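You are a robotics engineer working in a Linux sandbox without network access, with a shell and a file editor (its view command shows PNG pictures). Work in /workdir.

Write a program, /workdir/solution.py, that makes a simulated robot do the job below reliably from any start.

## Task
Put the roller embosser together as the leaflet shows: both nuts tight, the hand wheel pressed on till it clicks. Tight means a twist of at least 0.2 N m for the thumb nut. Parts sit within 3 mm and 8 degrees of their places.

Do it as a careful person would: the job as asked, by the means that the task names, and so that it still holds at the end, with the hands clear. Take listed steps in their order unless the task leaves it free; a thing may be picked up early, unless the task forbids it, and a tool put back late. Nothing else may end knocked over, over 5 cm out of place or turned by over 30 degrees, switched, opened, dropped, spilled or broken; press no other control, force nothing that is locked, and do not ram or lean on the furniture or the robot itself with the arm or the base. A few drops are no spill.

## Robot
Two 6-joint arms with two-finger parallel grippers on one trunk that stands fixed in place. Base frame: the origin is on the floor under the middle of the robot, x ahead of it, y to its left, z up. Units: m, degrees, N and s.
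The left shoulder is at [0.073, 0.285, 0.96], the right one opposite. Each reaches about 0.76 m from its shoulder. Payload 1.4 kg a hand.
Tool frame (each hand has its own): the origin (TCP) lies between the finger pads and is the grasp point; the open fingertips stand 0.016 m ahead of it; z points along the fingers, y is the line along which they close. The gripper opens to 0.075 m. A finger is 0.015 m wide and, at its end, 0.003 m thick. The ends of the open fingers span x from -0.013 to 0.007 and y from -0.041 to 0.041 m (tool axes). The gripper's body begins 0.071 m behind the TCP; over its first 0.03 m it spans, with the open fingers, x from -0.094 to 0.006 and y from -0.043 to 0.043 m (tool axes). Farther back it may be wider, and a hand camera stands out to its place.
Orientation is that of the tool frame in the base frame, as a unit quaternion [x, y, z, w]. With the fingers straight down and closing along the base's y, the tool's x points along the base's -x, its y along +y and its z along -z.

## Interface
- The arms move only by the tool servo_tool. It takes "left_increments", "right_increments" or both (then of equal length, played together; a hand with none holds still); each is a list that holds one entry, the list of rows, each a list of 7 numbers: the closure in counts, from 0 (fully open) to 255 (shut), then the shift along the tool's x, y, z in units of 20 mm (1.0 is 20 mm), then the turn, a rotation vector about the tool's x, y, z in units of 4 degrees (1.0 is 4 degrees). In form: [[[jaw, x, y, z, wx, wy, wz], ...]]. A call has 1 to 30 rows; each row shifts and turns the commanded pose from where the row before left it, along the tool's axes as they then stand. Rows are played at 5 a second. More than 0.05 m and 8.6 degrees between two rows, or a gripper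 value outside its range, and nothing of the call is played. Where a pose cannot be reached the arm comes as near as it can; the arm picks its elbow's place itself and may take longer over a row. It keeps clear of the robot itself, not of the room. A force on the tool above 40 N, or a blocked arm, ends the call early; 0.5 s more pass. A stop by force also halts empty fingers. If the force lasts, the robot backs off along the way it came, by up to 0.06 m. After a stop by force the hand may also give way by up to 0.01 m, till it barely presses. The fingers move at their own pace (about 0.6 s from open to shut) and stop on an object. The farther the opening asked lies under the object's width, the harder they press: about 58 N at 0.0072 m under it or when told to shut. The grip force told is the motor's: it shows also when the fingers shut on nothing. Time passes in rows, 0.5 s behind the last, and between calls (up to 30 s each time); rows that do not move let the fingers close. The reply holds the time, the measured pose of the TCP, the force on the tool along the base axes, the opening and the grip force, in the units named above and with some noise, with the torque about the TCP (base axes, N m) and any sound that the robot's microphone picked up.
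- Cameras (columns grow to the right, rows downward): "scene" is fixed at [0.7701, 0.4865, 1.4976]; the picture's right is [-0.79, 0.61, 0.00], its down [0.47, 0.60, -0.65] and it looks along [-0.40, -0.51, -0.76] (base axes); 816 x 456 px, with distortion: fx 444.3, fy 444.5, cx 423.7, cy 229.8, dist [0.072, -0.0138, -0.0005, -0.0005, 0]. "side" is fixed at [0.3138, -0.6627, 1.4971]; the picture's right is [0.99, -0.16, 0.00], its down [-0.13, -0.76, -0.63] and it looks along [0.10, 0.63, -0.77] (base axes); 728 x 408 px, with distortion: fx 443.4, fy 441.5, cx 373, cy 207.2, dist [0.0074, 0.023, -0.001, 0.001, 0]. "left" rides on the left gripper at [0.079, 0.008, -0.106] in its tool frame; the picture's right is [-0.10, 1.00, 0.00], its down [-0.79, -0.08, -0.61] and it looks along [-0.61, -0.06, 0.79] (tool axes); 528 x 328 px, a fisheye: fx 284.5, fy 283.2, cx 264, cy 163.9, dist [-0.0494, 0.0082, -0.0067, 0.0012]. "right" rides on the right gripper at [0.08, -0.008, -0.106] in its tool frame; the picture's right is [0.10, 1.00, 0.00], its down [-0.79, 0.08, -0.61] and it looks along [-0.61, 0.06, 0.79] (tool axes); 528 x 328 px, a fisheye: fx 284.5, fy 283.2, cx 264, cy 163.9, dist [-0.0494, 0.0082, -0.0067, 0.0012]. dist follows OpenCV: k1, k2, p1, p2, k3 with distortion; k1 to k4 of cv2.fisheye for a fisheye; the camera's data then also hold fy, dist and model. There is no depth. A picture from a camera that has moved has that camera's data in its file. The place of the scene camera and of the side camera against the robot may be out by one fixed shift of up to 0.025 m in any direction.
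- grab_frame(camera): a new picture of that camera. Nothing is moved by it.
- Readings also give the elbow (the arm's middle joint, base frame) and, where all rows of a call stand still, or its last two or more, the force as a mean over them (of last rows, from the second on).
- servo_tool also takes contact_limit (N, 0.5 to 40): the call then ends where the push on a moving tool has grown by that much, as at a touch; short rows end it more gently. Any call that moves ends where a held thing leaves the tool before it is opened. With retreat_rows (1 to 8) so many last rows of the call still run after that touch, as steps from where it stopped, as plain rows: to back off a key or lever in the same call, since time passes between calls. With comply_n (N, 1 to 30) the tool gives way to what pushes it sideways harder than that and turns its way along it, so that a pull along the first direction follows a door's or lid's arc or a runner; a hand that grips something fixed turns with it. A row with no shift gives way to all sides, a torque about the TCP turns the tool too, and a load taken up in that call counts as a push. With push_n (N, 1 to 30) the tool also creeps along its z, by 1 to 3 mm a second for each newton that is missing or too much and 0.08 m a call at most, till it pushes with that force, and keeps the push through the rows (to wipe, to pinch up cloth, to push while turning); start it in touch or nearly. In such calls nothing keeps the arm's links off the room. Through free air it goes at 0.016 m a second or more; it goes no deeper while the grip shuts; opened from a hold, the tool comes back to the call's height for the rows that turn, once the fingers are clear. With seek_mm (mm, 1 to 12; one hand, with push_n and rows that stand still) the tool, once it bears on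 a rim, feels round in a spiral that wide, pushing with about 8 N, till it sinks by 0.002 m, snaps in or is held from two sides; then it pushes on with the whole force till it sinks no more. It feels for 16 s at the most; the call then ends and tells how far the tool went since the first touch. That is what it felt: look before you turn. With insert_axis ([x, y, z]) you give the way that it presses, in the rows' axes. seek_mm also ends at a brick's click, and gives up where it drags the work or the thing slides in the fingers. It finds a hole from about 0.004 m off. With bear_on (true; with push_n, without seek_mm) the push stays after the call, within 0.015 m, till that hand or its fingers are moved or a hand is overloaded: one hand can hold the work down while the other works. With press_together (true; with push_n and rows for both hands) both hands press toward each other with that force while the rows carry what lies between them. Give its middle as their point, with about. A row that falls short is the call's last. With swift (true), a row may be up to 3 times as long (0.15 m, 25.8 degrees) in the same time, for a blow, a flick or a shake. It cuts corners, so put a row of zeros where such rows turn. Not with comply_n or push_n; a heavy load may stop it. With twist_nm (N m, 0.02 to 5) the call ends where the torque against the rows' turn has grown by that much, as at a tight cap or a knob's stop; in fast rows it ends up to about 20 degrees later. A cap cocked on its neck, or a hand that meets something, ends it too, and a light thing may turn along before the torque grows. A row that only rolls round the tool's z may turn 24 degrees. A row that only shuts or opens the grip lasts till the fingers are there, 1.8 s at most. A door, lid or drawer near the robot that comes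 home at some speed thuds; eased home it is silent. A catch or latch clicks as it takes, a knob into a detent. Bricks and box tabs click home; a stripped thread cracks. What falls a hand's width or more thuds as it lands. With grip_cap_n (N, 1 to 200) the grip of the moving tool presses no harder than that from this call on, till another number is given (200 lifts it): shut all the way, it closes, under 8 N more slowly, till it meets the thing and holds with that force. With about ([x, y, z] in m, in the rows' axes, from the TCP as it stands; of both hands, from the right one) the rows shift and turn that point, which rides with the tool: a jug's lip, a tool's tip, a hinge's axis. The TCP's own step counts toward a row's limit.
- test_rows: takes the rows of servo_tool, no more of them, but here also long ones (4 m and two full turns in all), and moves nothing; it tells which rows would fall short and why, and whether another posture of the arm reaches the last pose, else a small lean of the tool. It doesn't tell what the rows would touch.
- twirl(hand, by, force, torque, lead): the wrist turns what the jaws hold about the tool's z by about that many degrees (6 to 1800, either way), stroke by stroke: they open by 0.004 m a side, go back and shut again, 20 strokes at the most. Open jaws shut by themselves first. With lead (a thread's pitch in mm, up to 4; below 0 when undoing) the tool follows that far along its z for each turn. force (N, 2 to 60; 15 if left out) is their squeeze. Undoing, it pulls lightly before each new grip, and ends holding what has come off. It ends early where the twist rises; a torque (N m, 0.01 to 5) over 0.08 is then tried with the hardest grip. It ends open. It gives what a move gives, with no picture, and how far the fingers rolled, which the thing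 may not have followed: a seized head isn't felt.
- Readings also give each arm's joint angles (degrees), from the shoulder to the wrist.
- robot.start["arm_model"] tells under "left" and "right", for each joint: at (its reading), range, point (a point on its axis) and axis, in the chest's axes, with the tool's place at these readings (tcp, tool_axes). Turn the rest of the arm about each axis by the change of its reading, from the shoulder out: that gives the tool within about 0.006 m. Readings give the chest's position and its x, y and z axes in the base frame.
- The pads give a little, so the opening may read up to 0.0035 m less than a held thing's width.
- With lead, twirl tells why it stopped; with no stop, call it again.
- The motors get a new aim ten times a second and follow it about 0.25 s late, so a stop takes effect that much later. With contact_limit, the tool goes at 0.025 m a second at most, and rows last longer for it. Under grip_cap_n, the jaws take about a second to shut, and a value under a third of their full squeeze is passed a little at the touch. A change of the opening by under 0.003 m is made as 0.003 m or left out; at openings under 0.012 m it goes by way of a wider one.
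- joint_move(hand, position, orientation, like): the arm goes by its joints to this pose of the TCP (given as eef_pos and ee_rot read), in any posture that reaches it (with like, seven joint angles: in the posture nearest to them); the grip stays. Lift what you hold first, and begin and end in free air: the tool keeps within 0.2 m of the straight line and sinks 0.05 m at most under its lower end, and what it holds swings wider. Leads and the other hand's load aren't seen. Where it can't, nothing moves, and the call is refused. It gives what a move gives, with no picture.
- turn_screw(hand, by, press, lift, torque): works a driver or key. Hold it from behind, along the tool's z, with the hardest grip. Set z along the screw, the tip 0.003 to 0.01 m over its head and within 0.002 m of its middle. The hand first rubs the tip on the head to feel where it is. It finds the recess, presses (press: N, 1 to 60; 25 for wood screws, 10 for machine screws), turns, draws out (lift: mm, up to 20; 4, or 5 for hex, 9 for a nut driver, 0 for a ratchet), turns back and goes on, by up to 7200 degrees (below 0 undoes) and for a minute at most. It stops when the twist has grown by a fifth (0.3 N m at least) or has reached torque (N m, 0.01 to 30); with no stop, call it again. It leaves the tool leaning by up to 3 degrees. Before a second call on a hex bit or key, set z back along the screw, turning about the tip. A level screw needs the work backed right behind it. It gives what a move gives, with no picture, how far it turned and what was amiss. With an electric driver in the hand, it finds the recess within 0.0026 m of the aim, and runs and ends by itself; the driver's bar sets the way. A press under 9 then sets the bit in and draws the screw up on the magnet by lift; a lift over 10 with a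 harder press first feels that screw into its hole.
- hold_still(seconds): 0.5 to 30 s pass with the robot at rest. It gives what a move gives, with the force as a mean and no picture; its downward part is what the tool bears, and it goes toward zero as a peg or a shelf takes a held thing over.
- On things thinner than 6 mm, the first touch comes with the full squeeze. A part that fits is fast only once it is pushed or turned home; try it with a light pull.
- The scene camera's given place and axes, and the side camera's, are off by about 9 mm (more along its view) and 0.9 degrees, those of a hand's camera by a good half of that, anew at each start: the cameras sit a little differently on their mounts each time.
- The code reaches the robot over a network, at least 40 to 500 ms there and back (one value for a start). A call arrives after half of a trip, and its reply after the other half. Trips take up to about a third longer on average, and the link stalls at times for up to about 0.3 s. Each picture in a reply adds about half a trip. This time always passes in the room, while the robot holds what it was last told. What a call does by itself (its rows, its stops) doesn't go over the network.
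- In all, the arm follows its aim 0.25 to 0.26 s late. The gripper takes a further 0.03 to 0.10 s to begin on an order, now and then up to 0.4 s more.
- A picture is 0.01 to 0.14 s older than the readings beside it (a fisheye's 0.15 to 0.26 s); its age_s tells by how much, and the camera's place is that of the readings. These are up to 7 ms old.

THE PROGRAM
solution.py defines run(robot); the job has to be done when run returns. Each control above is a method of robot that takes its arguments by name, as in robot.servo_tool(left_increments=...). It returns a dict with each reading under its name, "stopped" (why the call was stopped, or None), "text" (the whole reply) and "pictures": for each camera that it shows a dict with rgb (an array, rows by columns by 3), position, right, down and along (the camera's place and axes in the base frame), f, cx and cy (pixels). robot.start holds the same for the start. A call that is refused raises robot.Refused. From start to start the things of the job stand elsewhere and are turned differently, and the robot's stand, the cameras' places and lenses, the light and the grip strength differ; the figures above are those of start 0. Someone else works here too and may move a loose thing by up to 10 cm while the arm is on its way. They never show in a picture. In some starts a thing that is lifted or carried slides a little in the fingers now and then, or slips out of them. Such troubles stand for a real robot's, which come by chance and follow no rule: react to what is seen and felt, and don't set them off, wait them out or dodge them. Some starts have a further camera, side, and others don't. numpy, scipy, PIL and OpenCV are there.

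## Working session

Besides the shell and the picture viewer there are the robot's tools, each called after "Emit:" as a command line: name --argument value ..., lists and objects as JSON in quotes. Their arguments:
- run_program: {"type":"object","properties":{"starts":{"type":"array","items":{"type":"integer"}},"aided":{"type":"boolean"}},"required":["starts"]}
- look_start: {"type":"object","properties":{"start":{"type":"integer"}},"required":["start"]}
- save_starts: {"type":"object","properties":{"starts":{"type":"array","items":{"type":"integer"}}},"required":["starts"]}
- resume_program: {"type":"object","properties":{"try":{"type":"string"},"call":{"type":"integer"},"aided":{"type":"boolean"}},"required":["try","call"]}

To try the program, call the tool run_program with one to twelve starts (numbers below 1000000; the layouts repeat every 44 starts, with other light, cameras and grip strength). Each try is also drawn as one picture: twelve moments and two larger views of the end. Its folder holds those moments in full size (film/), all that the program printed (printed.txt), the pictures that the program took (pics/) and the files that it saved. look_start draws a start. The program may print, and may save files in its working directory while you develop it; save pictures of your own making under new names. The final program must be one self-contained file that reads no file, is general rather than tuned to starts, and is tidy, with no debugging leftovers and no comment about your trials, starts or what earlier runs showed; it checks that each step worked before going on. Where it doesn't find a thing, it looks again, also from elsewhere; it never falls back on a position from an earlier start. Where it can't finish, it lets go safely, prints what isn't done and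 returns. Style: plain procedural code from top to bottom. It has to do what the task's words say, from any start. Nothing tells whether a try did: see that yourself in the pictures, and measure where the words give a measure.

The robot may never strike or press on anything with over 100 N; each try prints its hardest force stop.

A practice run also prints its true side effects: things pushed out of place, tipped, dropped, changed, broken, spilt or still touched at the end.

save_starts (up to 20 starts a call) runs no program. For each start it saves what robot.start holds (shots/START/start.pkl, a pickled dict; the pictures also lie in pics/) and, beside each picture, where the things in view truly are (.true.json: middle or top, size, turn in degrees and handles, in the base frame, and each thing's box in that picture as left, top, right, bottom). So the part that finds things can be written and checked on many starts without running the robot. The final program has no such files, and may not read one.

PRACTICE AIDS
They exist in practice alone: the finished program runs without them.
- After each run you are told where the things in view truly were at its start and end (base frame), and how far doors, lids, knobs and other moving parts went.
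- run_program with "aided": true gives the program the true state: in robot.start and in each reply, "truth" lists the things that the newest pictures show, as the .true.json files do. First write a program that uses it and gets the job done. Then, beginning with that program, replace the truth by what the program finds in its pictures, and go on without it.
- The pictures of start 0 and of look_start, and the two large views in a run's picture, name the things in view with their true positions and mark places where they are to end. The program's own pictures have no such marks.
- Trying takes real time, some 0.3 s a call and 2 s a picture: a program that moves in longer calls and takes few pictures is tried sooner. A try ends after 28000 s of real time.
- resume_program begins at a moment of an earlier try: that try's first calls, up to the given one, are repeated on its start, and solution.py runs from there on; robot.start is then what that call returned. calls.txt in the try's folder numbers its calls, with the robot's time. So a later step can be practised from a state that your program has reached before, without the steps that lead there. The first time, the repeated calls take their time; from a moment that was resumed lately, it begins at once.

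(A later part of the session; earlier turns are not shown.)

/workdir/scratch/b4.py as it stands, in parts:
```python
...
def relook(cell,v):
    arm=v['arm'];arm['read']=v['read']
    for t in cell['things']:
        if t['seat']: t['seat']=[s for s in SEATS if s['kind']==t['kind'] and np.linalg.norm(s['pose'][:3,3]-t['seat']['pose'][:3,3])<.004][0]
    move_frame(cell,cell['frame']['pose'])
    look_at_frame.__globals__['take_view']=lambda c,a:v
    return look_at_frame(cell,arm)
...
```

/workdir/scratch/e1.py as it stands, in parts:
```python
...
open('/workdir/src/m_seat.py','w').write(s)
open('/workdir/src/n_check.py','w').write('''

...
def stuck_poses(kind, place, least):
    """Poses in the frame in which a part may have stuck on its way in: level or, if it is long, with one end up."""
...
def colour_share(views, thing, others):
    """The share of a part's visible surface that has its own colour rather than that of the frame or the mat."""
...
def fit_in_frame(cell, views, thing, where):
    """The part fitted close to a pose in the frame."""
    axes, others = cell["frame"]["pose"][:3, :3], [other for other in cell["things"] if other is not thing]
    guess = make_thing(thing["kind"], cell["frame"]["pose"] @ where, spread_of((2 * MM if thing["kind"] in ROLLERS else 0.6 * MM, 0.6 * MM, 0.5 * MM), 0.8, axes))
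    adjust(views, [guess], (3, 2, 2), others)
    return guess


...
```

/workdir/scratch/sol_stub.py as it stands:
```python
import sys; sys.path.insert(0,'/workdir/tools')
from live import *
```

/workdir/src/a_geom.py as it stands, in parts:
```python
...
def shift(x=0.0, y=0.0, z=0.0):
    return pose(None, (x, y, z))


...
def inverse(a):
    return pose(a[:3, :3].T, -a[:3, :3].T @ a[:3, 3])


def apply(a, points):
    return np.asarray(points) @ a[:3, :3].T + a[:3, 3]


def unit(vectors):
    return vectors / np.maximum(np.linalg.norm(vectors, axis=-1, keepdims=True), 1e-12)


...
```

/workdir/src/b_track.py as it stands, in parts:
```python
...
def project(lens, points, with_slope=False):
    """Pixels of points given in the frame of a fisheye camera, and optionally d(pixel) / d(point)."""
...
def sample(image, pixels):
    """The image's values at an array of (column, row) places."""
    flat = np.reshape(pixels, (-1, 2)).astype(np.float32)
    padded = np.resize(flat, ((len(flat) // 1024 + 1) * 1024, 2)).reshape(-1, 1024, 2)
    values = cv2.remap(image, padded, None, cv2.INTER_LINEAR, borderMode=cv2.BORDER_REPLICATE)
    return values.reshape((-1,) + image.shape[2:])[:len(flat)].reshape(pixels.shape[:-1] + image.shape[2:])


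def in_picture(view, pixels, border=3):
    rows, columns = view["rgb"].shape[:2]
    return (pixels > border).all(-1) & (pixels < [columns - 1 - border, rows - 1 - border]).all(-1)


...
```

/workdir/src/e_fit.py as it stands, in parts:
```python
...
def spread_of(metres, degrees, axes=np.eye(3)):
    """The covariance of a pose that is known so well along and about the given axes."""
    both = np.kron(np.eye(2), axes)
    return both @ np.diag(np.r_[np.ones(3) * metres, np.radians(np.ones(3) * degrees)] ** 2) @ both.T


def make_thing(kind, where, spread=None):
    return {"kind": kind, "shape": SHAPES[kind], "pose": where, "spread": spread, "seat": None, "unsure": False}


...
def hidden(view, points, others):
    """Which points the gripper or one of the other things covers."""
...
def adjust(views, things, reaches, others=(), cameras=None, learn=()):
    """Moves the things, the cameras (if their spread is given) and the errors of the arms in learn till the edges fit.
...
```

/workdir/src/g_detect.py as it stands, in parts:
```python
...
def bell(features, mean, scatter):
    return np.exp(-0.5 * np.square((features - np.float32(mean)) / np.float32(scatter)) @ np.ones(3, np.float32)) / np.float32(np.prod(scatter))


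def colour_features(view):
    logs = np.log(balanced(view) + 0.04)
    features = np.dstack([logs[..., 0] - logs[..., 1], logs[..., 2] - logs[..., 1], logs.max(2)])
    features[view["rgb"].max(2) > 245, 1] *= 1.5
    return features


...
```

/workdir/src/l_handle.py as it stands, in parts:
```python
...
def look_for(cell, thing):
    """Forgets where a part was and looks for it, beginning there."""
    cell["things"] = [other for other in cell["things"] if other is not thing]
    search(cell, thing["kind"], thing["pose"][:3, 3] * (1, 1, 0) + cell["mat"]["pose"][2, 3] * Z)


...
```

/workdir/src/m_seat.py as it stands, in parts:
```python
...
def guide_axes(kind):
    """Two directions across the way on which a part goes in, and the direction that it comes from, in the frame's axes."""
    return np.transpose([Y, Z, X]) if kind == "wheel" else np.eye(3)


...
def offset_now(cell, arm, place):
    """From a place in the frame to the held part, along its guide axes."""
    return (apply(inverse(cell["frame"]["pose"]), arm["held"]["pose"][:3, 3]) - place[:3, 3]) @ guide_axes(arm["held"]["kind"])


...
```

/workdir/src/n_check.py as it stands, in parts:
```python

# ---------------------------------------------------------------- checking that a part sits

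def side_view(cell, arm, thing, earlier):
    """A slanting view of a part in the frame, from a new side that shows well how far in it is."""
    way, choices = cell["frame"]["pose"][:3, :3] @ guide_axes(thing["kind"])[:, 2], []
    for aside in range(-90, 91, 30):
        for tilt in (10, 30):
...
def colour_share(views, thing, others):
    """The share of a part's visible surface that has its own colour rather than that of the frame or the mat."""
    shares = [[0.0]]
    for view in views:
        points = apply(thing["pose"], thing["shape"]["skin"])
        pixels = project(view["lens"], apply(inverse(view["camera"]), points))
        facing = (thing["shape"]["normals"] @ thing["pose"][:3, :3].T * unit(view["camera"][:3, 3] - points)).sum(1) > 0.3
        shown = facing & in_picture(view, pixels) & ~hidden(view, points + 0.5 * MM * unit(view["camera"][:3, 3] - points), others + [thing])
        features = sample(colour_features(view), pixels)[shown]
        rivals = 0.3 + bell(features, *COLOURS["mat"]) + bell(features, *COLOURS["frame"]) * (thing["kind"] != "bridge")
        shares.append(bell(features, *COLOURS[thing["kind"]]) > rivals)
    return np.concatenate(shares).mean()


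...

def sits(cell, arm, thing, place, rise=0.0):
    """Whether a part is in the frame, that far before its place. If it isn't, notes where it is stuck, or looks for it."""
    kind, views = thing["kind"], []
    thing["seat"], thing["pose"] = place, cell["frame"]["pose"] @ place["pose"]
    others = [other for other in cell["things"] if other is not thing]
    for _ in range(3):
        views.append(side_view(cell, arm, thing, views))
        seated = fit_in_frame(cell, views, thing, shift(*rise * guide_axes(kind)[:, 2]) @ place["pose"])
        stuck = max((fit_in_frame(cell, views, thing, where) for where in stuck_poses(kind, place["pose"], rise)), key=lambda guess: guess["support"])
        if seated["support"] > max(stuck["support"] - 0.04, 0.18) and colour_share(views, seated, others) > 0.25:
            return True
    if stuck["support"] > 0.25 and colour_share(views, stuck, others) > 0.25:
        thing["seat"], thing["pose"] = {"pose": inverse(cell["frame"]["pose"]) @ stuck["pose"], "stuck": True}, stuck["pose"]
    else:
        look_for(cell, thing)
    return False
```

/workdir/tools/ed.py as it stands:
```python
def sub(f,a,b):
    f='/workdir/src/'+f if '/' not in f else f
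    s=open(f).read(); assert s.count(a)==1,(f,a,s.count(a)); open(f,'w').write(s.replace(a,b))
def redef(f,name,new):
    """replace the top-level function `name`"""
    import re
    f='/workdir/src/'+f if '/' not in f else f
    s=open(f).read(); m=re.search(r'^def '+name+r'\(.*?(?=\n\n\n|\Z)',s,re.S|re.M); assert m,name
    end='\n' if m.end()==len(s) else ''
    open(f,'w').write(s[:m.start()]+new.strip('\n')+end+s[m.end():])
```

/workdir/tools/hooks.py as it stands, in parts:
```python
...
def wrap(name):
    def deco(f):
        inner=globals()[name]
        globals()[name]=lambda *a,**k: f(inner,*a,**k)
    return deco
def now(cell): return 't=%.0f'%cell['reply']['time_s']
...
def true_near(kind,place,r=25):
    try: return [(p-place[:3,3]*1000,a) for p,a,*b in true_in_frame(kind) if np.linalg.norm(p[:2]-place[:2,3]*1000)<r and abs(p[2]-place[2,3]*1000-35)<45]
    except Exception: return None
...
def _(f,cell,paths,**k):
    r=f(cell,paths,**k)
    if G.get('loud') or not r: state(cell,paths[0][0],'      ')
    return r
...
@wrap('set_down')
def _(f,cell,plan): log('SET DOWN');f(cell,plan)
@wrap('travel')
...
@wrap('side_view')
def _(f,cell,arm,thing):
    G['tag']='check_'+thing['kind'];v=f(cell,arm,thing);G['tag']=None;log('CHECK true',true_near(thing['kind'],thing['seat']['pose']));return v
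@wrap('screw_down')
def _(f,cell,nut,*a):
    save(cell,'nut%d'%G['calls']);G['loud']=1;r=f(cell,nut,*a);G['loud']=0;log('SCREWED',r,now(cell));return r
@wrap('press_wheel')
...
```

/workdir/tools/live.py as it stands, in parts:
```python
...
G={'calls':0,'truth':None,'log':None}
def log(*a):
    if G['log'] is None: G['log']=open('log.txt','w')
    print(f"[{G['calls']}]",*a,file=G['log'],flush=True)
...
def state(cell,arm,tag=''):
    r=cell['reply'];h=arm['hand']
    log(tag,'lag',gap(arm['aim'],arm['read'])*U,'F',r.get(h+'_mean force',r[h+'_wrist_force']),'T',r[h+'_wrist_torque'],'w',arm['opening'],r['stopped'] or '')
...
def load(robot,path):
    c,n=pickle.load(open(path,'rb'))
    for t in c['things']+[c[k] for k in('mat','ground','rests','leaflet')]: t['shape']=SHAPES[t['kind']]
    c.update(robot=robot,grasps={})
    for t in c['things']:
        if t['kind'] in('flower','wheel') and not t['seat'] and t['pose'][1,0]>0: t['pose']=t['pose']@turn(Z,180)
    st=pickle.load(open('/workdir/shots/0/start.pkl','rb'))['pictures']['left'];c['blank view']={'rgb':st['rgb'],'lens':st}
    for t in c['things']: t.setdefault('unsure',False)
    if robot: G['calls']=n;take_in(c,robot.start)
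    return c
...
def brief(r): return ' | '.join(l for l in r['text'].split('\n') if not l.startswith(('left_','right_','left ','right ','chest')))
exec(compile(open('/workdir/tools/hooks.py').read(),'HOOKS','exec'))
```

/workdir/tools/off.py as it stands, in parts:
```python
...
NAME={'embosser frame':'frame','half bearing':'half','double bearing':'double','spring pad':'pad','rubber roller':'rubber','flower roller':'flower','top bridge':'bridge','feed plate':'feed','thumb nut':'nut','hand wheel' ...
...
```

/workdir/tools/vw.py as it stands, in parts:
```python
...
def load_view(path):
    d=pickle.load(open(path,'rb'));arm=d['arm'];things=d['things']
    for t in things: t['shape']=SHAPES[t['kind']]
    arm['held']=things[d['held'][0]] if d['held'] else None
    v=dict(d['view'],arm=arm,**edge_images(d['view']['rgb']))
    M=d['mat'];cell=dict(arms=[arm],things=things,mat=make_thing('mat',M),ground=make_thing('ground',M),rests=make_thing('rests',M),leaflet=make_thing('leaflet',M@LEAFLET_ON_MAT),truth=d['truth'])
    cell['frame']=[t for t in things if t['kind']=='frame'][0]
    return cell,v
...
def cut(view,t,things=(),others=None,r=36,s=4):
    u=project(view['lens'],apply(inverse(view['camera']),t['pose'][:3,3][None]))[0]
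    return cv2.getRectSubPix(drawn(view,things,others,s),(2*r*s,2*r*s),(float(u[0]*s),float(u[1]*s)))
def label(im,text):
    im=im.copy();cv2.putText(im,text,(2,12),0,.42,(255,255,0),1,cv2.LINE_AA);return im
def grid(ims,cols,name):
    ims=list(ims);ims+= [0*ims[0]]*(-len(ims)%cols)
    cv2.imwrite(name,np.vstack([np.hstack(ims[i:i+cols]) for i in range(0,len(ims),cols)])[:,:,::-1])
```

```bash
cd /workdir; export OMP_NUM_THREADS=1 OPENBLAS_NUM_THREADS=1; cat scratch/b6.py scratch/b4.py; ls runs/029_start2 | tr '\n' ' ' | cut -c1-2500; cat src/g_detect.py | sed -n 1,80p
```

```text
import sys;sys.path[:0]=['/workdir/tools','/workdir/scratch']
from b4 import *
np.set_printoptions(precision=0)
ims=[]
for f in sorted(glob.glob('runs/029_start*/*check*.view'),key=lambda f:(f.split('check_')[1],f)):
    k=f.split('check_')[1][:-5]
    cell,v=load_view(f);relook(cell,v)
    seated=[t for t in cell['things'] if t['seat'] and t['kind']==k]
    t=max(seated,key=lambda t:[i for i,s in enumerate(SEATS) if s is t['seat']][0])
    others=[u for u in cell['things'] if u is not t]
    out=[]
    for r in(-4,-2,0,2,4,6,8,12,16):
        g=make_thing(k,cell['frame']['pose']@shift(*guide_axes(k)[:,2]*r*MM)@t['seat']['pose'],spread_of(.5*MM,1))
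        adjust([v],[g],(2,2),others);out.append(100*g['support'])
        if r==0: seen=g['seen'];d=gap(t['pose'],g['pose'])
    print(f[9:-5].ljust(26),'%4.0f'%seen,np.array(out),'%.1f'%(d[2]*1000))
    if 'start5' in f or 'start7' in f: ims.append(label(cut(v,t,[t],cell['things'],r=45,s=3),f[9:-5]))
grid(ims,6,'scratch/v.jpg')
import sys;sys.path.insert(0,'/workdir/tools')
from vw import *
import glob
import off
def relook(cell,v):
    arm=v['arm'];arm['read']=v['read']
    for t in cell['things']:
        if t['seat']: t['seat']=[s for s in SEATS if s['kind']==t['kind'] and np.linalg.norm(s['pose'][:3,3]-t['seat']['pose'][:3,3])<.004][0]
    move_frame(cell,cell['frame']['pose'])
    look_at_frame.__globals__['take_view']=lambda c,a:v
    return look_at_frame(cell,arm)
if __name__=='__main__':
  rows={}
  for f in sorted(glob.glob('runs/02[79]_start*/*.view')):
    k=f.split('/')[-1][4:-5]
    if k not in COUNTS: continue
    cell,v=load_view(f);t=v['arm']['held']
    if t is None or t['support']<0.45 or t['seen']<100: continue
    s0=cell['frame']['support'];relook(cell,v)
    F=[u for u in cell['truth'] if u['name']=='embosser frame'][0]
    try: u=true_of(cell,t)
    except ValueError: continue
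    E=cell['frame']['pose']
    est=apply(inverse(E),t['pose'][:3,3])
    if k=='rubber': est=apply(inverse(E)@t['pose'],np.array([9.5,0,0])*MM)
    Ft=shift(*F['centre'][:2],0.749)@turn(Z,F['yaw'])
    tr=apply(inverse(Ft),u['centre'])
    if np.linalg.norm(est-tr)>0.008: continue
    e=E[:3,:3]@(est-tr);ray=unit(t['pose'][:3,3]-v['camera'][:3,3]);h=unit(ray*(1,1,0))
    rows.setdefault(k,[]).append(np.r_[e@h,e@np.cross(Z,h),e[2],e@ray,(est-tr)[:2],(cell['frame']['support']-s0)/10]*1000)
  for k,r in rows.items(): print(k,len(r),np.mean(r,0),np.std(r,0))
032_look.jpg 032_look.view 044_frame.jpg 047_hover_half.jpg 047_hover_half.view 056_half.jpg 056_half.view 069_check_half.jpg 069_check_half.view 071_hover_half.jpg 071_hover_half.view 080_half.jpg 080_half.view 093_check_half.jpg 093_check_half.view 096_hover_rubber.jpg 096_hover_rubber.view 105_rubber.jpg 105_rubber.view 108_rubber.jpg 108_rubber.view 111_rubber.jpg 111_rubber.view 121_check_rubber.jpg 121_check_rubber.view 124_hover_double.jpg 124_hover_double.view 133_double.jpg 133_double.view 136_double.jpg 136_double.view 148_check_double.jpg 148_check_double.view 150_hover_double.jpg 150_hover_double.view 159_double.jpg 159_double.view 170_check_double.jpg 170_check_double.view 173_hover_flower.jpg 173_hover_flower.view 181_flower.jpg 181_flower.view 185_flower.jpg 185_flower.view 195_check_flower.jpg 195_check_flower.view 198_hover_half.jpg 198_hover_half.view 205_half.jpg 205_half.view 217_check_half.jpg 217_check_half.view 220_hover_half.jpg 220_hover_half.view 223_hover_half.jpg 223_hover_half.view 230_half.jpg 230_half.view 242_check_half.jpg 242_check_half.view 244_hover_pad.jpg 244_hover_pad.view 253_pad.jpg 253_pad.view 264_check_pad.jpg 264_check_pad.view 266_hover_pad.jpg 266_hover_pad.view 273_pad.jpg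 273_pad.view 286_check_pad.jpg 286_check_pad.view 289_hover_bridge.jpg 289_hover_bridge.view 298_bridge.jpg 298_bridge.view 308_bridge.jpg 308_bridge.view 311_bridge.jpg 311_bridge.view 327_check_bridge.jpg 327_check_bridge.view 330_hover_nut.jpg 330_hover_nut.view 339_nut.jpg 339_nut.view 350_check_nut.jpg 350_check_nut.view 352_look.jpg 352_look.view calls.txt film film.png log.txt nut350.pkl pics placed.pkl printed.txt s0.pkl s1.pkl s10.pkl s2.pkl s3.pkl s4.pkl s5.pkl s6.pkl s7.pkl s8.pkl s9.pkl solution.py surveyed.pkl 


# ---------------------------------------------------------------- finding the parts

# Mean and scatter of log(red / green), log(blue / green) and log(brightness), with the table top as white.
COLOURS = {"frame": ((0.62, 0.16, -0.05), (0.22, 0.09, 0.45)), "bridge": ((0.56, 0.15, 0.0), (0.2, 0.09, 0.4)),
           "pad": ((1.45, -0.15, -0.3), (0.33, 0.15, 0.7)), "half": ((0.16, -0.92, -0.3), (0.15, 0.3, 0.9)),
           "flower": ((0.19, -1.05, -0.1), (0.13, 0.32, 0.5)), "wheel": ((-1.3, -0.02, -0.6), (0.33, 0.12, 0.6)),
           "rubber": ((0.03, 0.0, -2.05), (0.14, 0.14, 0.45)), "double": ((0.02, -0.1, -0.5), (0.12, 0.14, 0.65)),
           "nut": ((-0.06, 0.09, 0.1), (0.08, 0.11, 0.5)), "feed": ((-0.04, 0.04, 0.3), (0.06, 0.07, 0.3)),
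           "mat": ((-0.36, -0.16, -0.92), (0.09, 0.08, 0.32)), "wood": ((0.11, -0.3, -0.15), (0.07, 0.13, 0.3))}
# The ways a part can lie, each with the turn about the vertical after which it looks the same.
UPRIGHT, ON_SIDE, ON_END = np.eye(4), turn(Y, 90), turn(X, 90)
LIES = {"half": [(UPRIGHT, 180), (turn(X, 180), 180), (ON_SIDE, 360), (ON_END, 360)],
        "double": [(UPRIGHT, 180), (ON_SIDE, 180), (ON_END, 180)], "pad": [(UPRIGHT, 180), (ON_SIDE, 180), (ON_END, 180)],
        "nut": [(UPRIGHT, 1), (ON_END, 180)], "wheel": [(UPRIGHT, 180), (ON_SIDE, 1)],
        "frame": [(UPRIGHT, 360)], "rubber": [(UPRIGHT, 360)], "flower": [(UPRIGHT, 180)],
        "bridge": [(UPRIGHT, 180)], "feed": [(UPRIGHT, 180)]}
# The share of its edges that the pictures have to bear out for a part to count as found.
LEAST_SUPPORT = {"frame": 0.27, "bridge": 0.36, "rubber": 0.23, "flower": 0.22, "feed": 0.36, "wheel": 0.33,
                 "pad": 0.33, "half": 0.33, "double": 0.38, "nut": 0.52}
STUB = np.outer(np.arange(96, 110), X) * MM
GRID = np.stack(np.meshgrid(np.arange(-204, 261, 4), np.arange(-580, 561, 4), [0], indexing="ij"), -1)[:, :, 0] * MM


def beyond_mat(cell, points):
    """How far outside the mat's edge the points lie, along the mat's x and y."""
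    return np.abs(apply(inverse(cell["mat"]["pose"]), points)[..., :2]) - MAT_HALF * MM


def ground_height(cell, points):
    return cell["mat"]["pose"][2, 3] - MAT_THICKNESS * MM * (beyond_mat(cell, points).max(-1) > 0)


def resting(cell, kind, where):
    """The pose moved up or down till the part's lowest corners are on the ground."""
    corners = apply(where, SHAPES[kind]["corners"])
    lowest = corners[:, 2].min()
    return shift(z=ground_height(cell, corners[corners[:, 2] < lowest + 1.5 * MM].mean(0)) - lowest) @ where


def bell(features, mean, scatter):
    return np.exp(-0.5 * np.square((features - np.float32(mean)) / np.float32(scatter)) @ np.ones(3, np.float32)) / np.float32(np.prod(scatter))


def colour_features(view):
    logs = np.log(balanced(view) + 0.04)
    features = np.dstack([logs[..., 0] - logs[..., 1], logs[..., 2] - logs[..., 1], logs.max(2)])
    features[view["rgb"].max(2) > 245, 1] *= 1.5
    return features


def study_colours(cell, view, sought=None):
    """Adds to a view its colour features, how likely each pixel is bare ground, and which pixels nothing known covers."""
    features = colour_features(view)
    rows, columns = features.shape[:2]
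    coarse = np.stack(np.meshgrid(np.arange(0.5, columns, 2), np.arange(0.5, rows, 2)), -1)
    view["rays"] = sight_lines(view["lens"], coarse)
    ground = on_plane(view["camera"], view["rays"], cell["mat"]["pose"][2, 3])
    outside = cv2.resize(beyond_mat(cell, ground).max(1).reshape(coarse.shape[:2]), (columns, rows))
    table, small = np.zeros(3, np.float32), features[::4, ::4]
    for scatter in ((0.08, 0.08, 0.35), (0.04, 0.05, 0.15)):
        weights = (bell(small, table, scatter) * (outside[::4, ::4] > 0))[:, :, None] + np.float32(1e-3)
        table = cv2.GaussianBlur(small * weights, (0, 0), 6) / cv2.GaussianBlur(weights, (0, 0), 6)[:, :, None]
    view["features"] = features.astype(np.float16)
    view["ground"] = ((outside > -3 * MM) * bell(features, cv2.resize(table, (columns, rows)), (0.035, 0.045, 0.11))
                      + (outside < 3 * MM) * bell(features, *COLOURS["mat"])
                      + np.where(np.abs(outside + 3 * MM) < 8 * MM, 1, 0.03) * bell(features, *COLOURS["wood"])).astype(np.float32)
    view["open"] = np.ones(coarse.shape[:2], np.float32)
    cover(view, gripper_shape(view["opening"])["pieces"][:7], view["camera"] @ inverse(view["arm"]["mount"]), 0.2)
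    for thing in [cell["rests"], STAND] + cell["things"]:
        if thing is not sought:
            cover(view, thing["shape"]["pieces"], thing["pose"], thing["shape"]["radius"])


def cover(view, pieces, where, radius):
    """Marks the pixels that show these convex pieces."""
    camera = inverse(where) @ view["camera"]
    rays = view["rays"] @ camera[:3, :3].T
    near = np.flatnonzero(np.linalg.norm(np.cross(rays, camera[:3, 3]), axis=1) < radius + 2 * MM)
```

```bash
cd /workdir; export OMP_NUM_THREADS=1 OPENBLAS_NUM_THREADS=1; cat > scratch/b7.py <<'E'
import sys;sys.path[:0]=['/workdir/tools','/workdir/scratch']
from b4 import *
rows=[]
for f in sorted(glob.glob(sys.argv[1]+'/*check*.view'),key=lambda f:(f.split('check_')[1],f)):
    k=f.split('check_')[1][:-5]
    cell,v=load_view(f);relook(cell,v)
    idx=lambda t:[i for i,s in enumerate(SEATS) if s is t['seat']][0]
    t=max([t for t in cell['things'] if t['seat'] and t['kind']==k],key=idx);i=idx(t)
    def test(t,rise):
        others=[u for u in cell['things'] if u is not t];P=t['seat']['pose']
        a=fit_in_frame(cell,[v],t,shift(*rise*guide_axes(t['kind'])[:,2])@P)
        b=max((fit_in_frame(cell,[v],t,w) for w in stuck_poses(t['kind'],P,rise)),key=lambda g:g['support'])
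        return '%4.0f s%2.0f/%2.0f c%2.0f/%2.0f'%(a['seen'],100*a['support'],100*b['support'],100*colour_share([v],a,others),100*colour_share([v],b,others))
    R={'nut':NUT_TRAVEL,'wheel':MM}
    o=f[9:-5].ljust(28)+test(t,R.get(k,0))
    for j in (i+1,i+2):
        if j<len(SEATS):
            S=SEATS[j];g=make_thing(S['kind'],cell['frame']['pose']@S['pose']);g['seat']=S
            o+='  | absent %-6s '%S['kind']+test(g,R.get(S['kind'],0))
    print(o,flush=True)
E
python3 scratch/b7.py 'runs/029_start*'
```

```text
start2/327_check_bridge      823 s55/40 c97/97  | absent nut      40 s 2/ 5 c11/25  | absent nut     186 s14/20 c 4/ 4
start5/386_check_bridge      888 s69/42 c100/96  | absent nut     134 s 3/ 5 c13/20  | absent nut     168 s12/ 2 c 5/ 8
start7/299_check_bridge      850 s59/42 c99/97  | absent nut     134 s15/ 9 c13/16  | absent nut     169 s 9/ 5 c 4/ 8
start8/316_check_bridge      876 s49/34 c98/99  | absent nut      84 s 3/ 5 c15/16  | absent nut     183 s17/15 c 3/ 4
start2/148_check_double      330 s52/31 c100/95  | absent double   76 s 6/ 7 c42/18  | absent flower  301 s15/21 c 4/ 2
start2/170_check_double      335 s54/46 c95/96  | absent flower  339 s19/19 c13/16  | absent half      0 s 0/ 0 c 0/ 0
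start5/158_check_double      313 s50/25 c94/94  | absent double    0 s 0/ 0 c 0/ 0  | absent flower  311 s15/16 c 0/ 0
start5/234_check_double      340 s46/33 c97/98  | absent flower  302 s 8/11 c 3/ 3  | absent half      0 s 0/ 0 c 0/ 0
start7/132_check_double      315 s37/26 c100/97  | absent double    0 s 0/ 0 c 0/ 0  | absent flower  311 s10/11 c 0/ 0
start7/159_check_double      326 s55/25 c100/95  | absent flower  301 s11/16 c 0/ 0  | absent half      0 s 0/ 0 c 0/ 0
start8/150_check_double      304 s54/27 c100/93  | absent double  201 s 8/ 9 c55/72  | absent flower  452 s 8/14 c 4/ 5
start8/173_check_double      309 s53/42 c97/98  | absent flower  320 s14/12 c 1/ 1  | absent half      0 s 0/ 0 c 0/ 0
start5/564_check_feed        667 s64/56 c91/84  | absent wheel     0 s 0/ 0 c 0/ 0
start7/484_check_feed        665 s54/70 c94/93  | absent wheel     0 s 0/ 0 c 0/ 0
start8/439_check_feed        688 s56/65 c94/94  | absent wheel     0 s 0/ 0 c 0/ 0
start2/195_check_flower      486 s45/42 c77/78  | absent half    103 s16/19 c 2/ 2  | absent half     93 s12/11 c 9/ 4
start5/259_check_flower      471 s54/46 c76/76  | absent half    129 s18/12 c10/15  | absent half     73 s 6/12 c 0/ 0
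start7/183_check_flower      476 s57/43 c77/76  | absent half    129 s15/11 c 1/ 5  | absent half     80 s 6/11 c 0/ 0
start8/198_check_flower      472 s48/37 c75/75  | absent half    160 s29/23 c 5/ 9  | absent half     63 s 7/16 c 4/ 1
start2/069_check_half        241 s37/26 c24/28  | absent half    144 s 6/15 c10/15  | absent rubber  355 s10/11 c 1/ 3
start2/093_check_half        272 s56/34 c46/49  | absent rubber  296 s10/14 c 5/ 5  | absent double    0 s 0/ 0 c 0/ 0
start2/217_check_half        199 s36/31 c27/22  | absent half    142 s13/12 c 9/27  | absent pad     208 s32/25 c 6/ 5
start2/242_check_half        221 s41/29 c11/ 8  | absent pad     164 s22/15 c 3/ 0  | absent pad     239 s20/15 c19/17
start5/084_check_half        249 s37/18 c19/27  | absent half     76 s 5/11 c 0/ 0  | absent rubber  303 s 6/10 c 0/ 0
start5/109_check_half        285 s33/24 c40/46  | absent rubber  287 s 6/10 c16/20  | absent double    0 s 0/ 0 c 0/ 0
start5/281_check_half        196 s45/21 c59/50  | absent half    136 s17/ 7 c12/24  | absent pad     231 s15/17 c 8/ 9
start5/302_check_half        195 s46/15 c84/41  | absent pad     143 s34/20 c 5/ 0  | absent pad     209 s21/ 8 c22/11
start7/063_check_half        246 s25/16 c26/29  | absent half      0 s 0/ 0 c 0/ 0  | absent rubber  286 s 6/ 7 c 0/ 0
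start7/085_check_half        283 s47/29 c41/50  | absent rubber  284 s 9/12 c12/ 8  | absent double    0 s 0/ 0 c 0/ 0
start7/206_check_half        196 s43/25 c24/20  | absent half    136 s16/14 c 3/31  | absent pad     231 s16/16 c21/16
start7/233_check_half        199 s42/15 c78/41  | absent pad     145 s35/17 c 3/ 0  | absent pad     215 s18/ 6 c15/13
start8/070_check_half        240 s58/24 c47/55  | absent half      0 s 0/ 0 c 0/ 0  | absent rubber  242 s 6/12 c 0/ 0
start8/101_check_half        257 s40/30 c45/53  | absent rubber  296 s11/13 c12/ 1  | absent double    0 s 0/ 0 c 0/ 0
start8/221_check_half        194 s42/40 c52/45  | absent half    144 s13/13 c 6/13  | absent pad     205 s25/22 c 5/ 2
start8/240_check_half        217 s46/32 c23/22  | absent pad     162 s27/14 c 5/ 3  | absent pad     233 s22/17 c 9/12
start2/350_check_nut         232 s72/15 c47/67  | absent nut       0 s 0/ 0 c 0/ 0  | absent feed    348 s 7/19 c 0/ 0
start5/408_check_nut         227 s56/14 c56/56  | absent nut      95 s 4/ 7 c 9/10  | absent feed    425 s 8/ 6 c 0/ 0
start5/474_check_nut         230 s56/15 c21/23  | absent feed    284 s 0/ 4 c 0/ 0  | absent wheel    94 s 4/ 4 c 0/ 0
start7/321_check_nut         227 s74/18 c48/70  | absent nut       0 s 0/ 0 c 0/ 0  | absent feed    341 s 8/14 c 0/ 0
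start7/378_check_nut         227 s59/15 c12/17  | absent feed    293 s 3/ 7 c 1/ 1  | absent wheel    85 s 3/ 3 c 0/ 0
start8/338_check_nut         226 s68/16 c52/56  | absent nut     172 s 5/11 c33/51  | absent feed    368 s 7/ 8 c 0/ 0
start8/396_check_nut         216 s53/11 c46/55  | absent feed    250 s 0/ 3 c 1/ 1  | absent wheel   100 s 2/ 7 c 0/ 0
start2/264_check_pad         194 s42/30 c99/89  | absent pad     164 s24/12 c15/ 0  | absent bridge 1085 s 8/12 c30/21
start2/286_check_pad         223 s44/36 c98/87  | absent bridge 1094 s15/16 c39/37  | absent nut     139 s 7/ 8 c92/82
start5/323_check_pad         224 s28/22 c96/88  | absent pad     158 s24/10 c17/13  | absent bridge 1096 s12/14 c36/30
start5/344_check_pad         185 s34/24 c98/74  | absent bridge 1060 s10/12 c35/27  | absent nut     146 s 7/15 c67/87
start7/254_check_pad         222 s33/22 c98/86  | absent pad     157 s25/15 c14/ 0  | absent bridge 1066 s13/15 c36/35
start7/277_check_pad         240 s40/14 c94/57  | absent bridge  471 s13/21 c26/24  | absent nut       0 s 0/ 0 c 0/ 0
start8/273_check_pad         202 s44/37 c99/89  | absent pad     167 s22/14 c16/ 1  | absent bridge 1106 s11/14 c38/22
start8/294_check_pad         224 s27/32 c99/92  | absent bridge 1104 s13/16 c37/33  | absent nut     141 s 9/18 c71/85
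start2/121_check_rubber      463 s47/29 c71/44  | absent double  104 s 9/10 c30/20  | absent double  217 s22/19 c 8/10
start5/136_check_rubber      461 s57/48 c68/62  | absent double  103 s13/12 c34/24  | absent double  200 s29/23 c 6/ 6
start7/110_check_rubber      465 s40/47 c72/71  | absent double  130 s 9/14 c32/21  | absent double  206 s24/22 c14/17
start8/126_check_rubber      503 s42/26 c69/68  | absent double  192 s12/16 c22/17  | absent double  194 s34/30 c 8/10
start5/601_check_wheel       255 s 7/ 7 c 0/ 0
start7/506_check_wheel       255 s50/14 c68/84
start8/465_check_wheel       249 s34/ 8 c20/36
```

```bash
cd /workdir; export OMP_NUM_THREADS=1 OPENBLAS_NUM_THREADS=1; cat > scratch/b8.py <<'E'
import sys;sys.path[:0]=['/workdir/tools','/workdir/scratch']
from b4 import *
ims=[]
for f in sorted(glob.glob('runs/029_start*/*check_half*.view')):
    cell,v=load_view(f);relook(cell,v);k='half'
    idx=lambda t:[i for i,s in enumerate(SEATS) if s is t['seat']][0]
    t=max([t for t in cell['things'] if t['seat'] and t['kind']==k],key=idx);i=idx(t)
    others=[u for u in cell['things'] if u is not t];view=v;thing=t
    points = apply(thing["pose"], thing["shape"]["skin"])
    pixels = project(view["lens"], apply(inverse(view["camera"]), points))
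    facing = (thing["shape"]["normals"] @ thing["pose"][:3, :3].T * unit(view["camera"][:3, 3] - points)).sum(1) > 0.3
    shown = facing & in_picture(view, pixels) & ~hidden(view, points + 0.5 * MM * unit(view["camera"][:3, 3] - points), others + [thing])
    F = sample(colour_features(view), pixels)[shown]
    print(f[9:-5],len(F),np.percentile(F,(15,50,85),axis=0).T.ravel())
    ims.append(label(cut(v,t,[],cell['things'],r=30,s=4),f[9:-5]))
grid(ims,4,'scratch/v.jpg')
E
python3 scratch/b8.py; grep -h "CHECK\|SEAT" runs/029_start7/log.txt | sed -n '5,6p;27,40p' | cut -c1-200;  grep -h "CHECK\|SEAT" runs/029_start8/log.txt | sed -n '27,40p' | cut -c1-200
```

```text
start2/069_check_half 208 [ 0.54  0.73  0.97 -1.28 -1.04 -0.55 -0.98 -0.78 -0.59]
start2/093_check_half 234 [ 0.34  0.57  1.14 -1.56 -1.2  -0.67 -0.65 -0.31 -0.14]
start2/217_check_half 94 [ 0.51  0.68  0.79 -1.41 -1.09 -0.76 -0.71 -0.58 -0.46]
start2/242_check_half 69 [ 0.57  0.7   0.78 -1.3  -1.02 -0.75 -0.99 -0.8  -0.67]
start5/084_check_half 215 [ 0.54  0.68  0.91 -1.3  -1.06 -0.44 -1.03 -0.89 -0.7 ]
start5/109_check_half 234 [ 0.46  0.62  1.09 -1.32 -1.08 -0.65 -1.06 -0.53 -0.32]
start5/281_check_half 88 [ 0.46  0.52  0.62 -1.42 -1.23 -0.91 -0.77 -0.6  -0.52]
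start5/302_check_half 99 [ 0.39  0.43  0.52 -1.57 -1.34 -0.84 -0.79 -0.48 -0.38]
start7/063_check_half 214 [ 0.52  0.75  0.97 -1.32 -1.08 -0.26 -0.98 -0.88 -0.74]
start7/085_check_half 234 [ 0.4   0.54  1.01 -1.54 -1.26 -0.7  -0.64 -0.38 -0.21]
start7/206_check_half 88 [ 0.52  0.6   0.72 -1.45 -1.27 -0.92 -0.84 -0.74 -0.61]
start7/233_check_half 100 [ 0.38  0.42  0.51 -1.62 -1.48 -0.84 -0.63 -0.42 -0.33]
start8/070_check_half 209 [ 0.17  0.81  1.24 -1.15 -0.96 -0.55 -0.58 -0.32  0.17]
start8/101_check_half 230 [ 0.45  0.6   1.1  -1.36 -1.16 -0.66 -0.91 -0.44 -0.27]
start8/221_check_half 97 [ 0.38  0.53  0.61 -1.52 -1.02 -0.57 -0.81 -0.59 -0.45]
start8/240_check_half 77 [ 0.52  0.66  0.74 -1.24 -0.98 -0.57 -1.21 -1.02 -0.81]
[85] ==== SEAT 2 rubber roller t=148
[110] CHECK true [(array([ 8.1, -0.2,  2. ]), 92)]
[413] ==== SEAT 13 feed plate t=735
[484] CHECK true [(array([-0.9,  0. ,  6.5]), 4)]
[484] ==== SEAT 14 hand wheel t=832
[506] CHECK true [(array([ 1.3, -1.4, -1. ]), 90)]
[414] ==== SEAT 13 feed plate t=623
[439] CHECK true [(array([ 0.7, -0.2,  1.5]), 0)]
[439] ==== SEAT 14 hand wheel t=652
[465] CHECK true [(array([ 0.6,  0.8, -1. ]), 90)]
```

View /workdir/scratch/v.jpg

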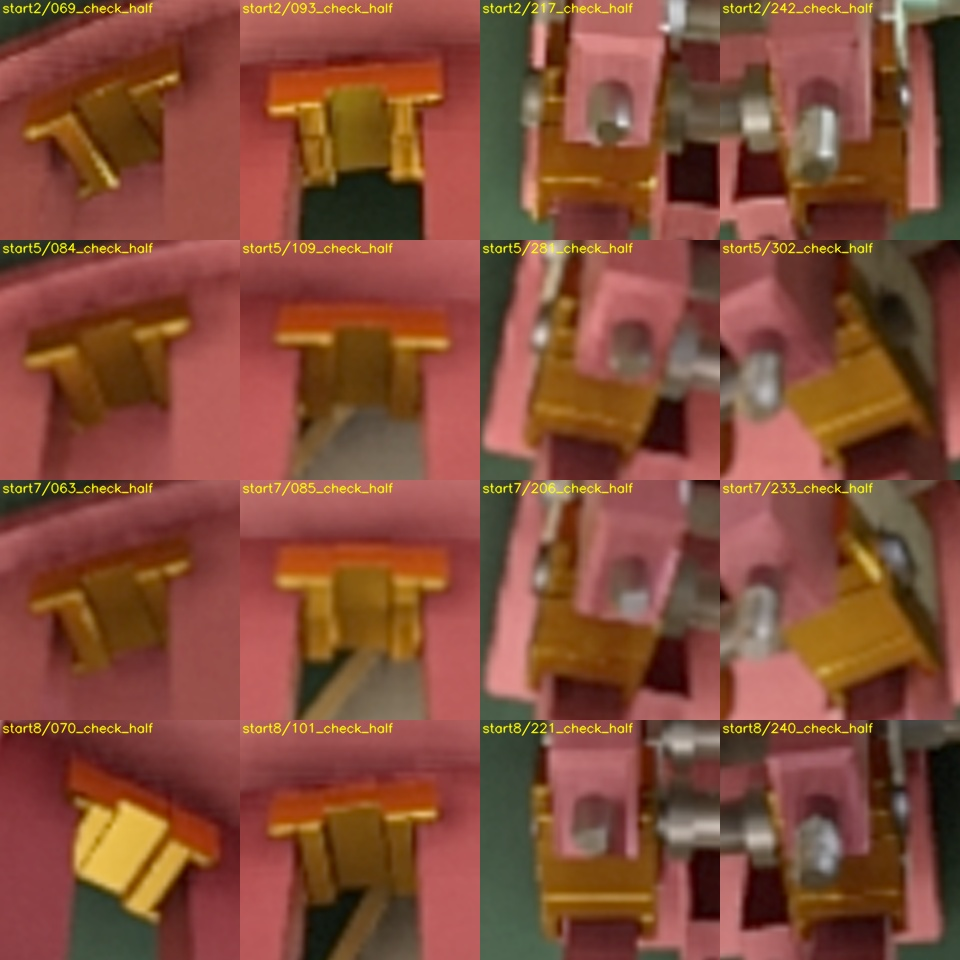

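```bash
cd /workdir; export OMP_NUM_THREADS=1 OPENBLAS_NUM_THREADS=1; grep -h "CHECK" runs/029_start5/log.txt | tail -3 | cut -c1-200; cat > scratch/b9.py <<'E'
import sys;sys.path[:0]=['/workdir/tools','/workdir/scratch']
from b4 import *
ims=[]
for f in sorted(glob.glob('runs/029_start*/*check_feed*.view')):
    cell,v=load_view(f);relook(cell,v);k='feed'
    t=[t for t in cell['things'] if t['seat'] and t['kind']==k][0];P=t['seat']['pose']
    print(f,[u for u in cell['truth'] if NAME.get(u['name']) in('feed','frame')])
    fs=[fit_in_frame(cell,[v],t,w) for w in [P,shift(z=.001)@P,shift(z=.002)@P]+stuck_poses(k,P,0)]
    for g in fs: print('  %.2f'%g['support'],gap(P,inverse(cell['frame']['pose'])@g['pose'])*U)
    ims+=[label(cut(v,t,[g],cell['things'],r=100,s=2),f[9:-5]) for g in (fs[0],max(fs[3:],key=lambda g:g['support']))]
grid(ims,2,'scratch/v.jpg')
E
python3 scratch/b9.py
```

```text
[474] CHECK true [(array([-0.2, -0.7,  6. ]), 0)]
[564] CHECK true [(array([0.9, 0.1, 1.5]), 0)]
[601] CHECK true []
runs/029_start5/564_check_feed.view [{'name': 'embosser frame', 'centre': [0.377, 0.077, 0.805], 'size': [0.188, 0.125, 0.111], 'yaw': 124.0, 'tilt': 0, 'foot_top_z': [0.749, 0.86]}, {'name': 'feed plate', 'centre': [0.405, 0.097, 0.802], 'size': [0.132, 0.044, 0.011], 'yaw': -55.0, 'tilt': 0, 'foot_top_z': [0.797, 0.808]}]
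  0.64 [ 0.35  0.04  0.21 -0.19 -0.15  0.45]
  0.65 [ 0.04  0.19  0.8  -0.04  0.08  0.33]
  0.63 [-0.36  0.33  1.36  0.12  0.29  0.21]
  0.32 [ 0.13  0.58  4.5   0.18 -0.39  0.33]
  0.32 [0.11 0.7  6.95 0.13 0.33 0.42]
  0.19 [-0.36  0.83  9.19 -0.05  0.16  0.45]
  0.22 [ 0.05  0.99 12.07  0.09 -0.7   0.22]
  0.56 [ 0.34  0.47  3.55  0.24 -3.64  0.7 ]
  0.38 [ 0.39  0.42  3.56 -0.02  3.71  0.19]
  0.53 [-0.08  0.55  4.27 -0.05 -3.79  0.59]
  0.34 [-0.22  0.46  4.49  0.08  4.25  0.21]
  0.42 [ 0.11  0.62  5.99  0.04 -6.    0.66]
  0.33 [ 0.04  0.57  5.88 -0.14  6.01  0.13]
runs/029_start7/484_check_feed.view [{'name': 'embosser frame', 'centre': [0.383, 0.051, 0.805], 'size': [0.188, 0.125, 0.111], 'yaw': 121.0, 'tilt': 0, 'foot_top_z': [0.749, 0.86]}, {'name': 'feed plate', 'centre': [0.413, 0.068, 0.807], 'size': [0.132, 0.044, 0.011], 'yaw': -58.0, 'tilt': 4, 'foot_top_z': [0.797, 0.816]}]
  0.54 [-0.04  0.46  0.34 -0.27 -0.31  0.81]
  0.51 [-0.23  0.23  1.14 -0.41 -0.11  0.35]
  0.47 [-0.34  0.19  2.03 -0.41  0.01 -0.01]
  0.45 [-0.14  0.82  4.68 -0.22 -0.11  0.14]
  0.45 [ 0.13  1.09  6.87 -0.02 -0.2   0.42]
  0.36 [-0.15  1.17  9.19  0.08  0.11  0.53]
  0.32 [ 0.14  1.25 12.07 -0.05 -0.33  0.63]
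  0.68 [-0.09  0.64  4.01 -0.38 -4.05  0.95]
  0.39 [ 0.07  0.69  3.65 -0.32  3.68 -0.18]
  0.70 [-0.43  0.79  4.78 -0.36 -4.25  0.91]
  0.37 [-0.36  0.75  4.65 -0.09  4.61 -0.28]
  0.65 [-0.24  0.91  5.89 -0.16 -5.82  1.08]
  0.36 [ 0.01  0.88  5.98 -0.27  6.33 -0.  ]
runs/029_start8/439_check_feed.view [{'name': 'embosser frame', 'centre': [0.377, -0.062, 0.805], 'size': [0.188, 0.125, 0.111], 'yaw': 122.0, 'tilt': 0, 'foot_top_z': [0.749, 0.86]}, {'name': 'feed plate', 'centre': [0.406, -0.043, 0.802], 'size': [0.132, 0.044, 0.011], 'yaw': -58.0, 'tilt': 0, 'foot_top_z': [0.797, 0.808]}]
  0.56 [ 0.48 -0.32  0.07 -0.42  0.67 -0.42]
  0.71 [ 0.76 -0.07  1.2  -0.04 -0.33 -0.2 ]
  0.74 [ 0.58  0.09  1.88  0.23 -0.08 -0.27]
  0.65 [-0.41  0.23  3.82 -0.01  0.57 -0.31]
  0.35 [-0.2   0.51  6.93 -0.21 -0.83 -0.04]
  0.37 [-0.09  0.79  9.34 -0.23  0.01 -0.07]
  0.32 [-0.46  1.09 11.76 -0.08 -0.38 -0.04]
  0.53 [ 0.73  0.21  3.56  0.06 -3.27  0.17]
  0.46 [-0.01  0.16  3.4   0.13  2.58 -0.43]
  0.54 [ 0.63  0.33  4.78 -0.02 -4.32  0.25]
  0.42 [ 0.06  0.26  4.67 -0.09  3.95 -0.48]
  0.53 [ 0.57  0.46  6.06 -0.07 -5.62  0.41]
  0.38 [-0.05  0.39  5.91 -0.09  5.3  -0.61]
```

```bash
cd /workdir; export OMP_NUM_THREADS=1 OPENBLAS_NUM_THREADS=1; python3 - <<'E'
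import sys; sys.path[:0]=['tools']
from ed import *
sub('n_check.py','''# ---------------------------------------------------------------- checking that a part sits
''','''# ---------------------------------------------------------------- checking that a part sits

# In the frame, brass mirrors the pink round it.
COLOURS_IN_FRAME = dict(COLOURS, half=((0.6, -1.1, -0.6), (0.3, 0.3, 0.6)))

''')
sub('n_check.py','''        rivals = 0.3 + bell(features, *COLOURS["mat"]) + bell(features, *COLOURS["frame"]) * (thing["kind"] != "bridge")
        shares.append(bell(features, *COLOURS[thing["kind"]]) > rivals)
''','''        rivals = 0.3 + bell(features, *COLOURS["mat"]) + bell(features, *COLOURS["frame"])
        shares.append(bell(features, *COLOURS_IN_FRAME[thing["kind"]]) > rivals)
''')
redef('n_check.py','fit_in_frame','''
def fit_in_frame(cell, views, thing, poses):
    """The part's best fit close to one of these poses in the frame, marked with whether the views bear it out."""
    kind, others = thing["kind"], [other for other in cell["things"] if other is not thing]
    spread = spread_of((2 * MM if kind in ROLLERS else 0.6 * MM, 0.6 * MM, 0.5 * MM), 0.8, cell["frame"]["pose"][:3, :3])
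    guesses = [make_thing(kind, cell["frame"]["pose"] @ where, spread) for where in poses]
    for guess in guesses:
        adjust(views, [guess], (3, 2, 2), others)
    best = max(guesses, key=lambda guess: guess["support"])
    best["there"] = best["support"] > 0.18 and colour_share(views, best, others) > 0.5 if kind in SLIDERS else best["support"] > 0.26
    return best
''')
redef('n_check.py','sits','''
def sits(cell, arm, thing, place, rise=0.0):
    """Whether a part is in the frame, that far before its place. If it isn't, notes where it is stuck, or looks for it."""
    kind, views = thing["kind"], []
    thing["seat"], thing["pose"] = place, cell["frame"]["pose"] @ place["pose"]
    for _ in range(3):
        views.append(side_view(cell, arm, thing, views))
        seated = fit_in_frame(cell, views, thing, [shift(*(rise + more) * guide_axes(kind)[:, 2]) @ place["pose"] for more in (0, 1.3 * MM)])
        stuck = fit_in_frame(cell, views, thing, stuck_poses(kind, place["pose"], rise))
        if seated["there"] and seated["support"] > stuck["support"] - 0.02:
            return True
    if stuck["there"]:
        thing["seat"], thing["pose"] = {"pose": inverse(cell["frame"]["pose"]) @ stuck["pose"], "stuck": True}, stuck["pose"]
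    else:
        look_for(cell, thing)
    return False
''')
H='/workdir/tools/hooks.py'
sub(H,"def _(f,cell,plan): log('SET DOWN');f(cell,plan)","def _(f,cell,*a): log('SET DOWN');f(cell,*a)")
sub(H,"""def _(f,cell,arm,thing):
    G['tag']='check_'+thing['kind'];v=f(cell,arm,thing);G['tag']=None;log('CHECK true',true_near(thing['kind'],thing['seat']['pose']));return v""",
"""def _(f,cell,arm,thing,*a):
    G['tag']='check_'+thing['kind'];v=f(cell,arm,thing,*a);G['tag']=None;log('CHECK true',true_near(thing['kind'],thing['seat']['pose']));return v
@wrap('fit_in_frame')
def _(f,cell,views,thing,poses):
    g=f(cell,views,thing,poses);log('  fit',g['there'],'%.2f c%.2f'%(g['support'],colour_share(views,g,[o for o in cell['things'] if o is not thing])),gap(thing['seat']['pose'],inverse(cell['frame']['pose'])@g['pose'])*U);return g
@wrap('sits')
def _(f,*a):
    r=f(*a)
    if not r: log('DOES NOT SIT')
    return r
@wrap('bring_home')
def _(f,cell,arm,place,goal):
    r=f(cell,arm,place,goal);log('  home',r,offset_now(cell,arm,place)*1000);return r
@wrap('swing_onto_pin')
def _(f,cell,arm,place):
    f(cell,arm,place);log('  swung',gap(place,inverse(cell['frame']['pose'])@arm['held']['pose'])*U)
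@wrap('tighten')
def _(f,cell,arm):
    r=f(cell,arm);log('  tighten',r);return r""")
sub(H,"""    r=f(cell,paths,**k)
""","""    try: r=f(cell,paths,**k)
    except Slip: state(cell,paths[0][0],'SLIP');raise
""")
sub(H,"log('SCREWED',r,now(cell))","log('SCREWED',bool(r),'%.1f'%nut['turns'],now(cell))")
sub('/workdir/tools/live.py',"c.update(robot=robot,grasps={})","c.update(robot=robot,grasps={});c.setdefault('clicked',False)")
sub('/workdir/scratch/b7.py',"""        a=fit_in_frame(cell,[v],t,shift(*rise*guide_axes(t['kind'])[:,2])@P)
        b=max((fit_in_frame(cell,[v],t,w) for w in stuck_poses(t['kind'],P,rise)),key=lambda g:g['support'])
""","""        a=fit_in_frame(cell,[v],t,[shift(*(rise+m)*guide_axes(t['kind'])[:,2])@P for m in (0,.0013)])
        b=fit_in_frame(cell,[v],t,stuck_poses(t['kind'],P,rise))
""")
E
cp scratch/sol_stub.py solution.py; python3 scratch/b7.py 'runs/029_start*' | grep "half \|pad " | cut -c1-130; python3 -m pyflakes --version; python3 -c "
import sys; sys.path.insert(0,'tools')
from live import *"
```

```text
start2/170_check_double      351 s56/46 c96/96  | absent flower  339 s19/19 c13/16  | absent half      0 s 0/ 0 c 0/ 0
start5/234_check_double      340 s46/33 c97/98  | absent flower  303 s 8/11 c 3/ 3  | absent half      0 s 0/ 0 c 0/ 0
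start7/159_check_double      326 s55/25 c100/95  | absent flower  329 s14/16 c 0/ 0  | absent half      0 s 0/ 0 c 0/ 0
start8/173_check_double      309 s53/42 c97/98  | absent flower  320 s14/12 c 1/ 1  | absent half      0 s 0/ 0 c 0/ 0
start2/195_check_flower      490 s47/42 c77/78  | absent half    103 s16/19 c 0/ 0  | absent half     93 s12/11 c 0/ 0
start5/259_check_flower      471 s54/46 c76/76  | absent half    129 s18/12 c 7/ 6  | absent half     73 s 6/12 c 0/ 0
start7/183_check_flower      476 s57/43 c77/76  | absent half    129 s15/11 c 0/ 0  | absent half     80 s 6/11 c 0/ 0
start8/198_check_flower      472 s48/37 c75/75  | absent half    171 s29/23 c 0/ 0  | absent half     63 s 7/16 c 0/ 0
start2/069_check_half        241 s37/26 c91/94  | absent half    139 s19/15 c 0/ 0  | absent rubber  355 s10/11 c 1/ 3
start2/093_check_half        272 s56/34 c94/97  | absent rubber  297 s10/14 c 6/ 5  | absent double    0 s 0/ 0 c 0/ 0
start2/217_check_half        199 s36/31 c98/63  | absent half    142 s13/12 c 0/ 2  | absent pad     250 s34/25 c 7/ 5
start2/242_check_half        221 s41/29 c96/83  | absent pad     186 s24/15 c 3/ 0  | absent pad     268 s21/15 c20/17
start5/084_check_half        249 s37/18 c87/93  | absent half     73 s19/11 c 0/ 0  | absent rubber  301 s 6/10 c 0/ 0
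start5/109_check_half        286 s34/24 c96/95  | absent rubber  287 s 6/10 c16/20  | absent double    0 s 0/ 0 c 0/ 0
start5/281_check_half        196 s45/21 c99/85  | absent half    136 s17/ 7 c 0/ 0  | absent pad     270 s17/17 c10/ 9
start5/302_check_half        201 s47/15 c94/48  | absent pad     173 s35/20 c 5/ 0  | absent pad     236 s23/ 8 c17/11
start7/063_check_half        246 s25/16 c86/94  | absent half      0 s 0/ 0 c 0/ 0  | absent rubber  286 s 6/ 7 c 0/ 0
start7/085_check_half        283 s47/29 c96/97  | absent rubber  284 s 9/12 c12/ 8  | absent double    0 s 0/ 0 c 0/ 0
start7/206_check_half        221 s45/25 c97/86  | absent half    136 s16/14 c 0/ 0  | absent pad     270 s21/16 c20/16
start7/233_check_half        199 s42/15 c99/48  | absent pad     176 s37/17 c 2/ 0  | absent pad     215 s18/ 6 c15/13
start8/070_check_half        241 s60/24 c89/95  | absent half      0 s 0/ 0 c 0/ 0  | absent rubber  263 s12/12 c 0/ 0
start8/101_check_half        257 s40/30 c90/96  | absent rubber  296 s11/13 c12/ 1  | absent double    0 s 0/ 0 c 0/ 0
start8/221_check_half        196 s43/40 c95/85  | absent half    144 s13/13 c 0/ 4  | absent pad     244 s26/22 c 7/ 2
start8/240_check_half        217 s46/32 c88/74  | absent pad     183 s29/14 c 4/ 3  | absent pad     260 s23/17 c17/12
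start2/264_check_pad         223 s43/30 c95/89  | absent pad     185 s24/12 c16/ 0  | absent bridge 1085 s 8/12 c21/11
start2/286_check_pad         223 s44/36 c98/87  | absent bridge 1094 s15/16 c26/16  | absent nut     139 s12/ 8 c92/82
start5/323_check_pad         260 s29/22 c93/88  | absent pad     158 s24/10 c17/13  | absent bridge 1096 s12/14 c19/16
start5/344_check_pad         185 s34/24 c98/74  | absent bridge 1060 s10/12 c23/16  | absent nut     147 s14/15 c76/87
start7/254_check_pad         222 s33/22 c98/86  | absent pad     157 s25/15 c14/ 0  | absent bridge 1066 s13/15 c20/20
start7/277_check_pad         263 s40/14 c94/57  | absent bridge  483 s21/21 c12/15  | absent nut       0 s 0/ 0 c 0/ 0
start8/273_check_pad         239 s47/37 c97/89  | absent pad     187 s22/14 c16/ 1  | absent bridge 1106 s11/14 c23/11
start8/294_check_pad         250 s30/32 c98/92  | absent bridge 1103 s14/16 c21/18  | absent nut     141 s17/18 c77/85
python3.13: No module named pyflakes
```

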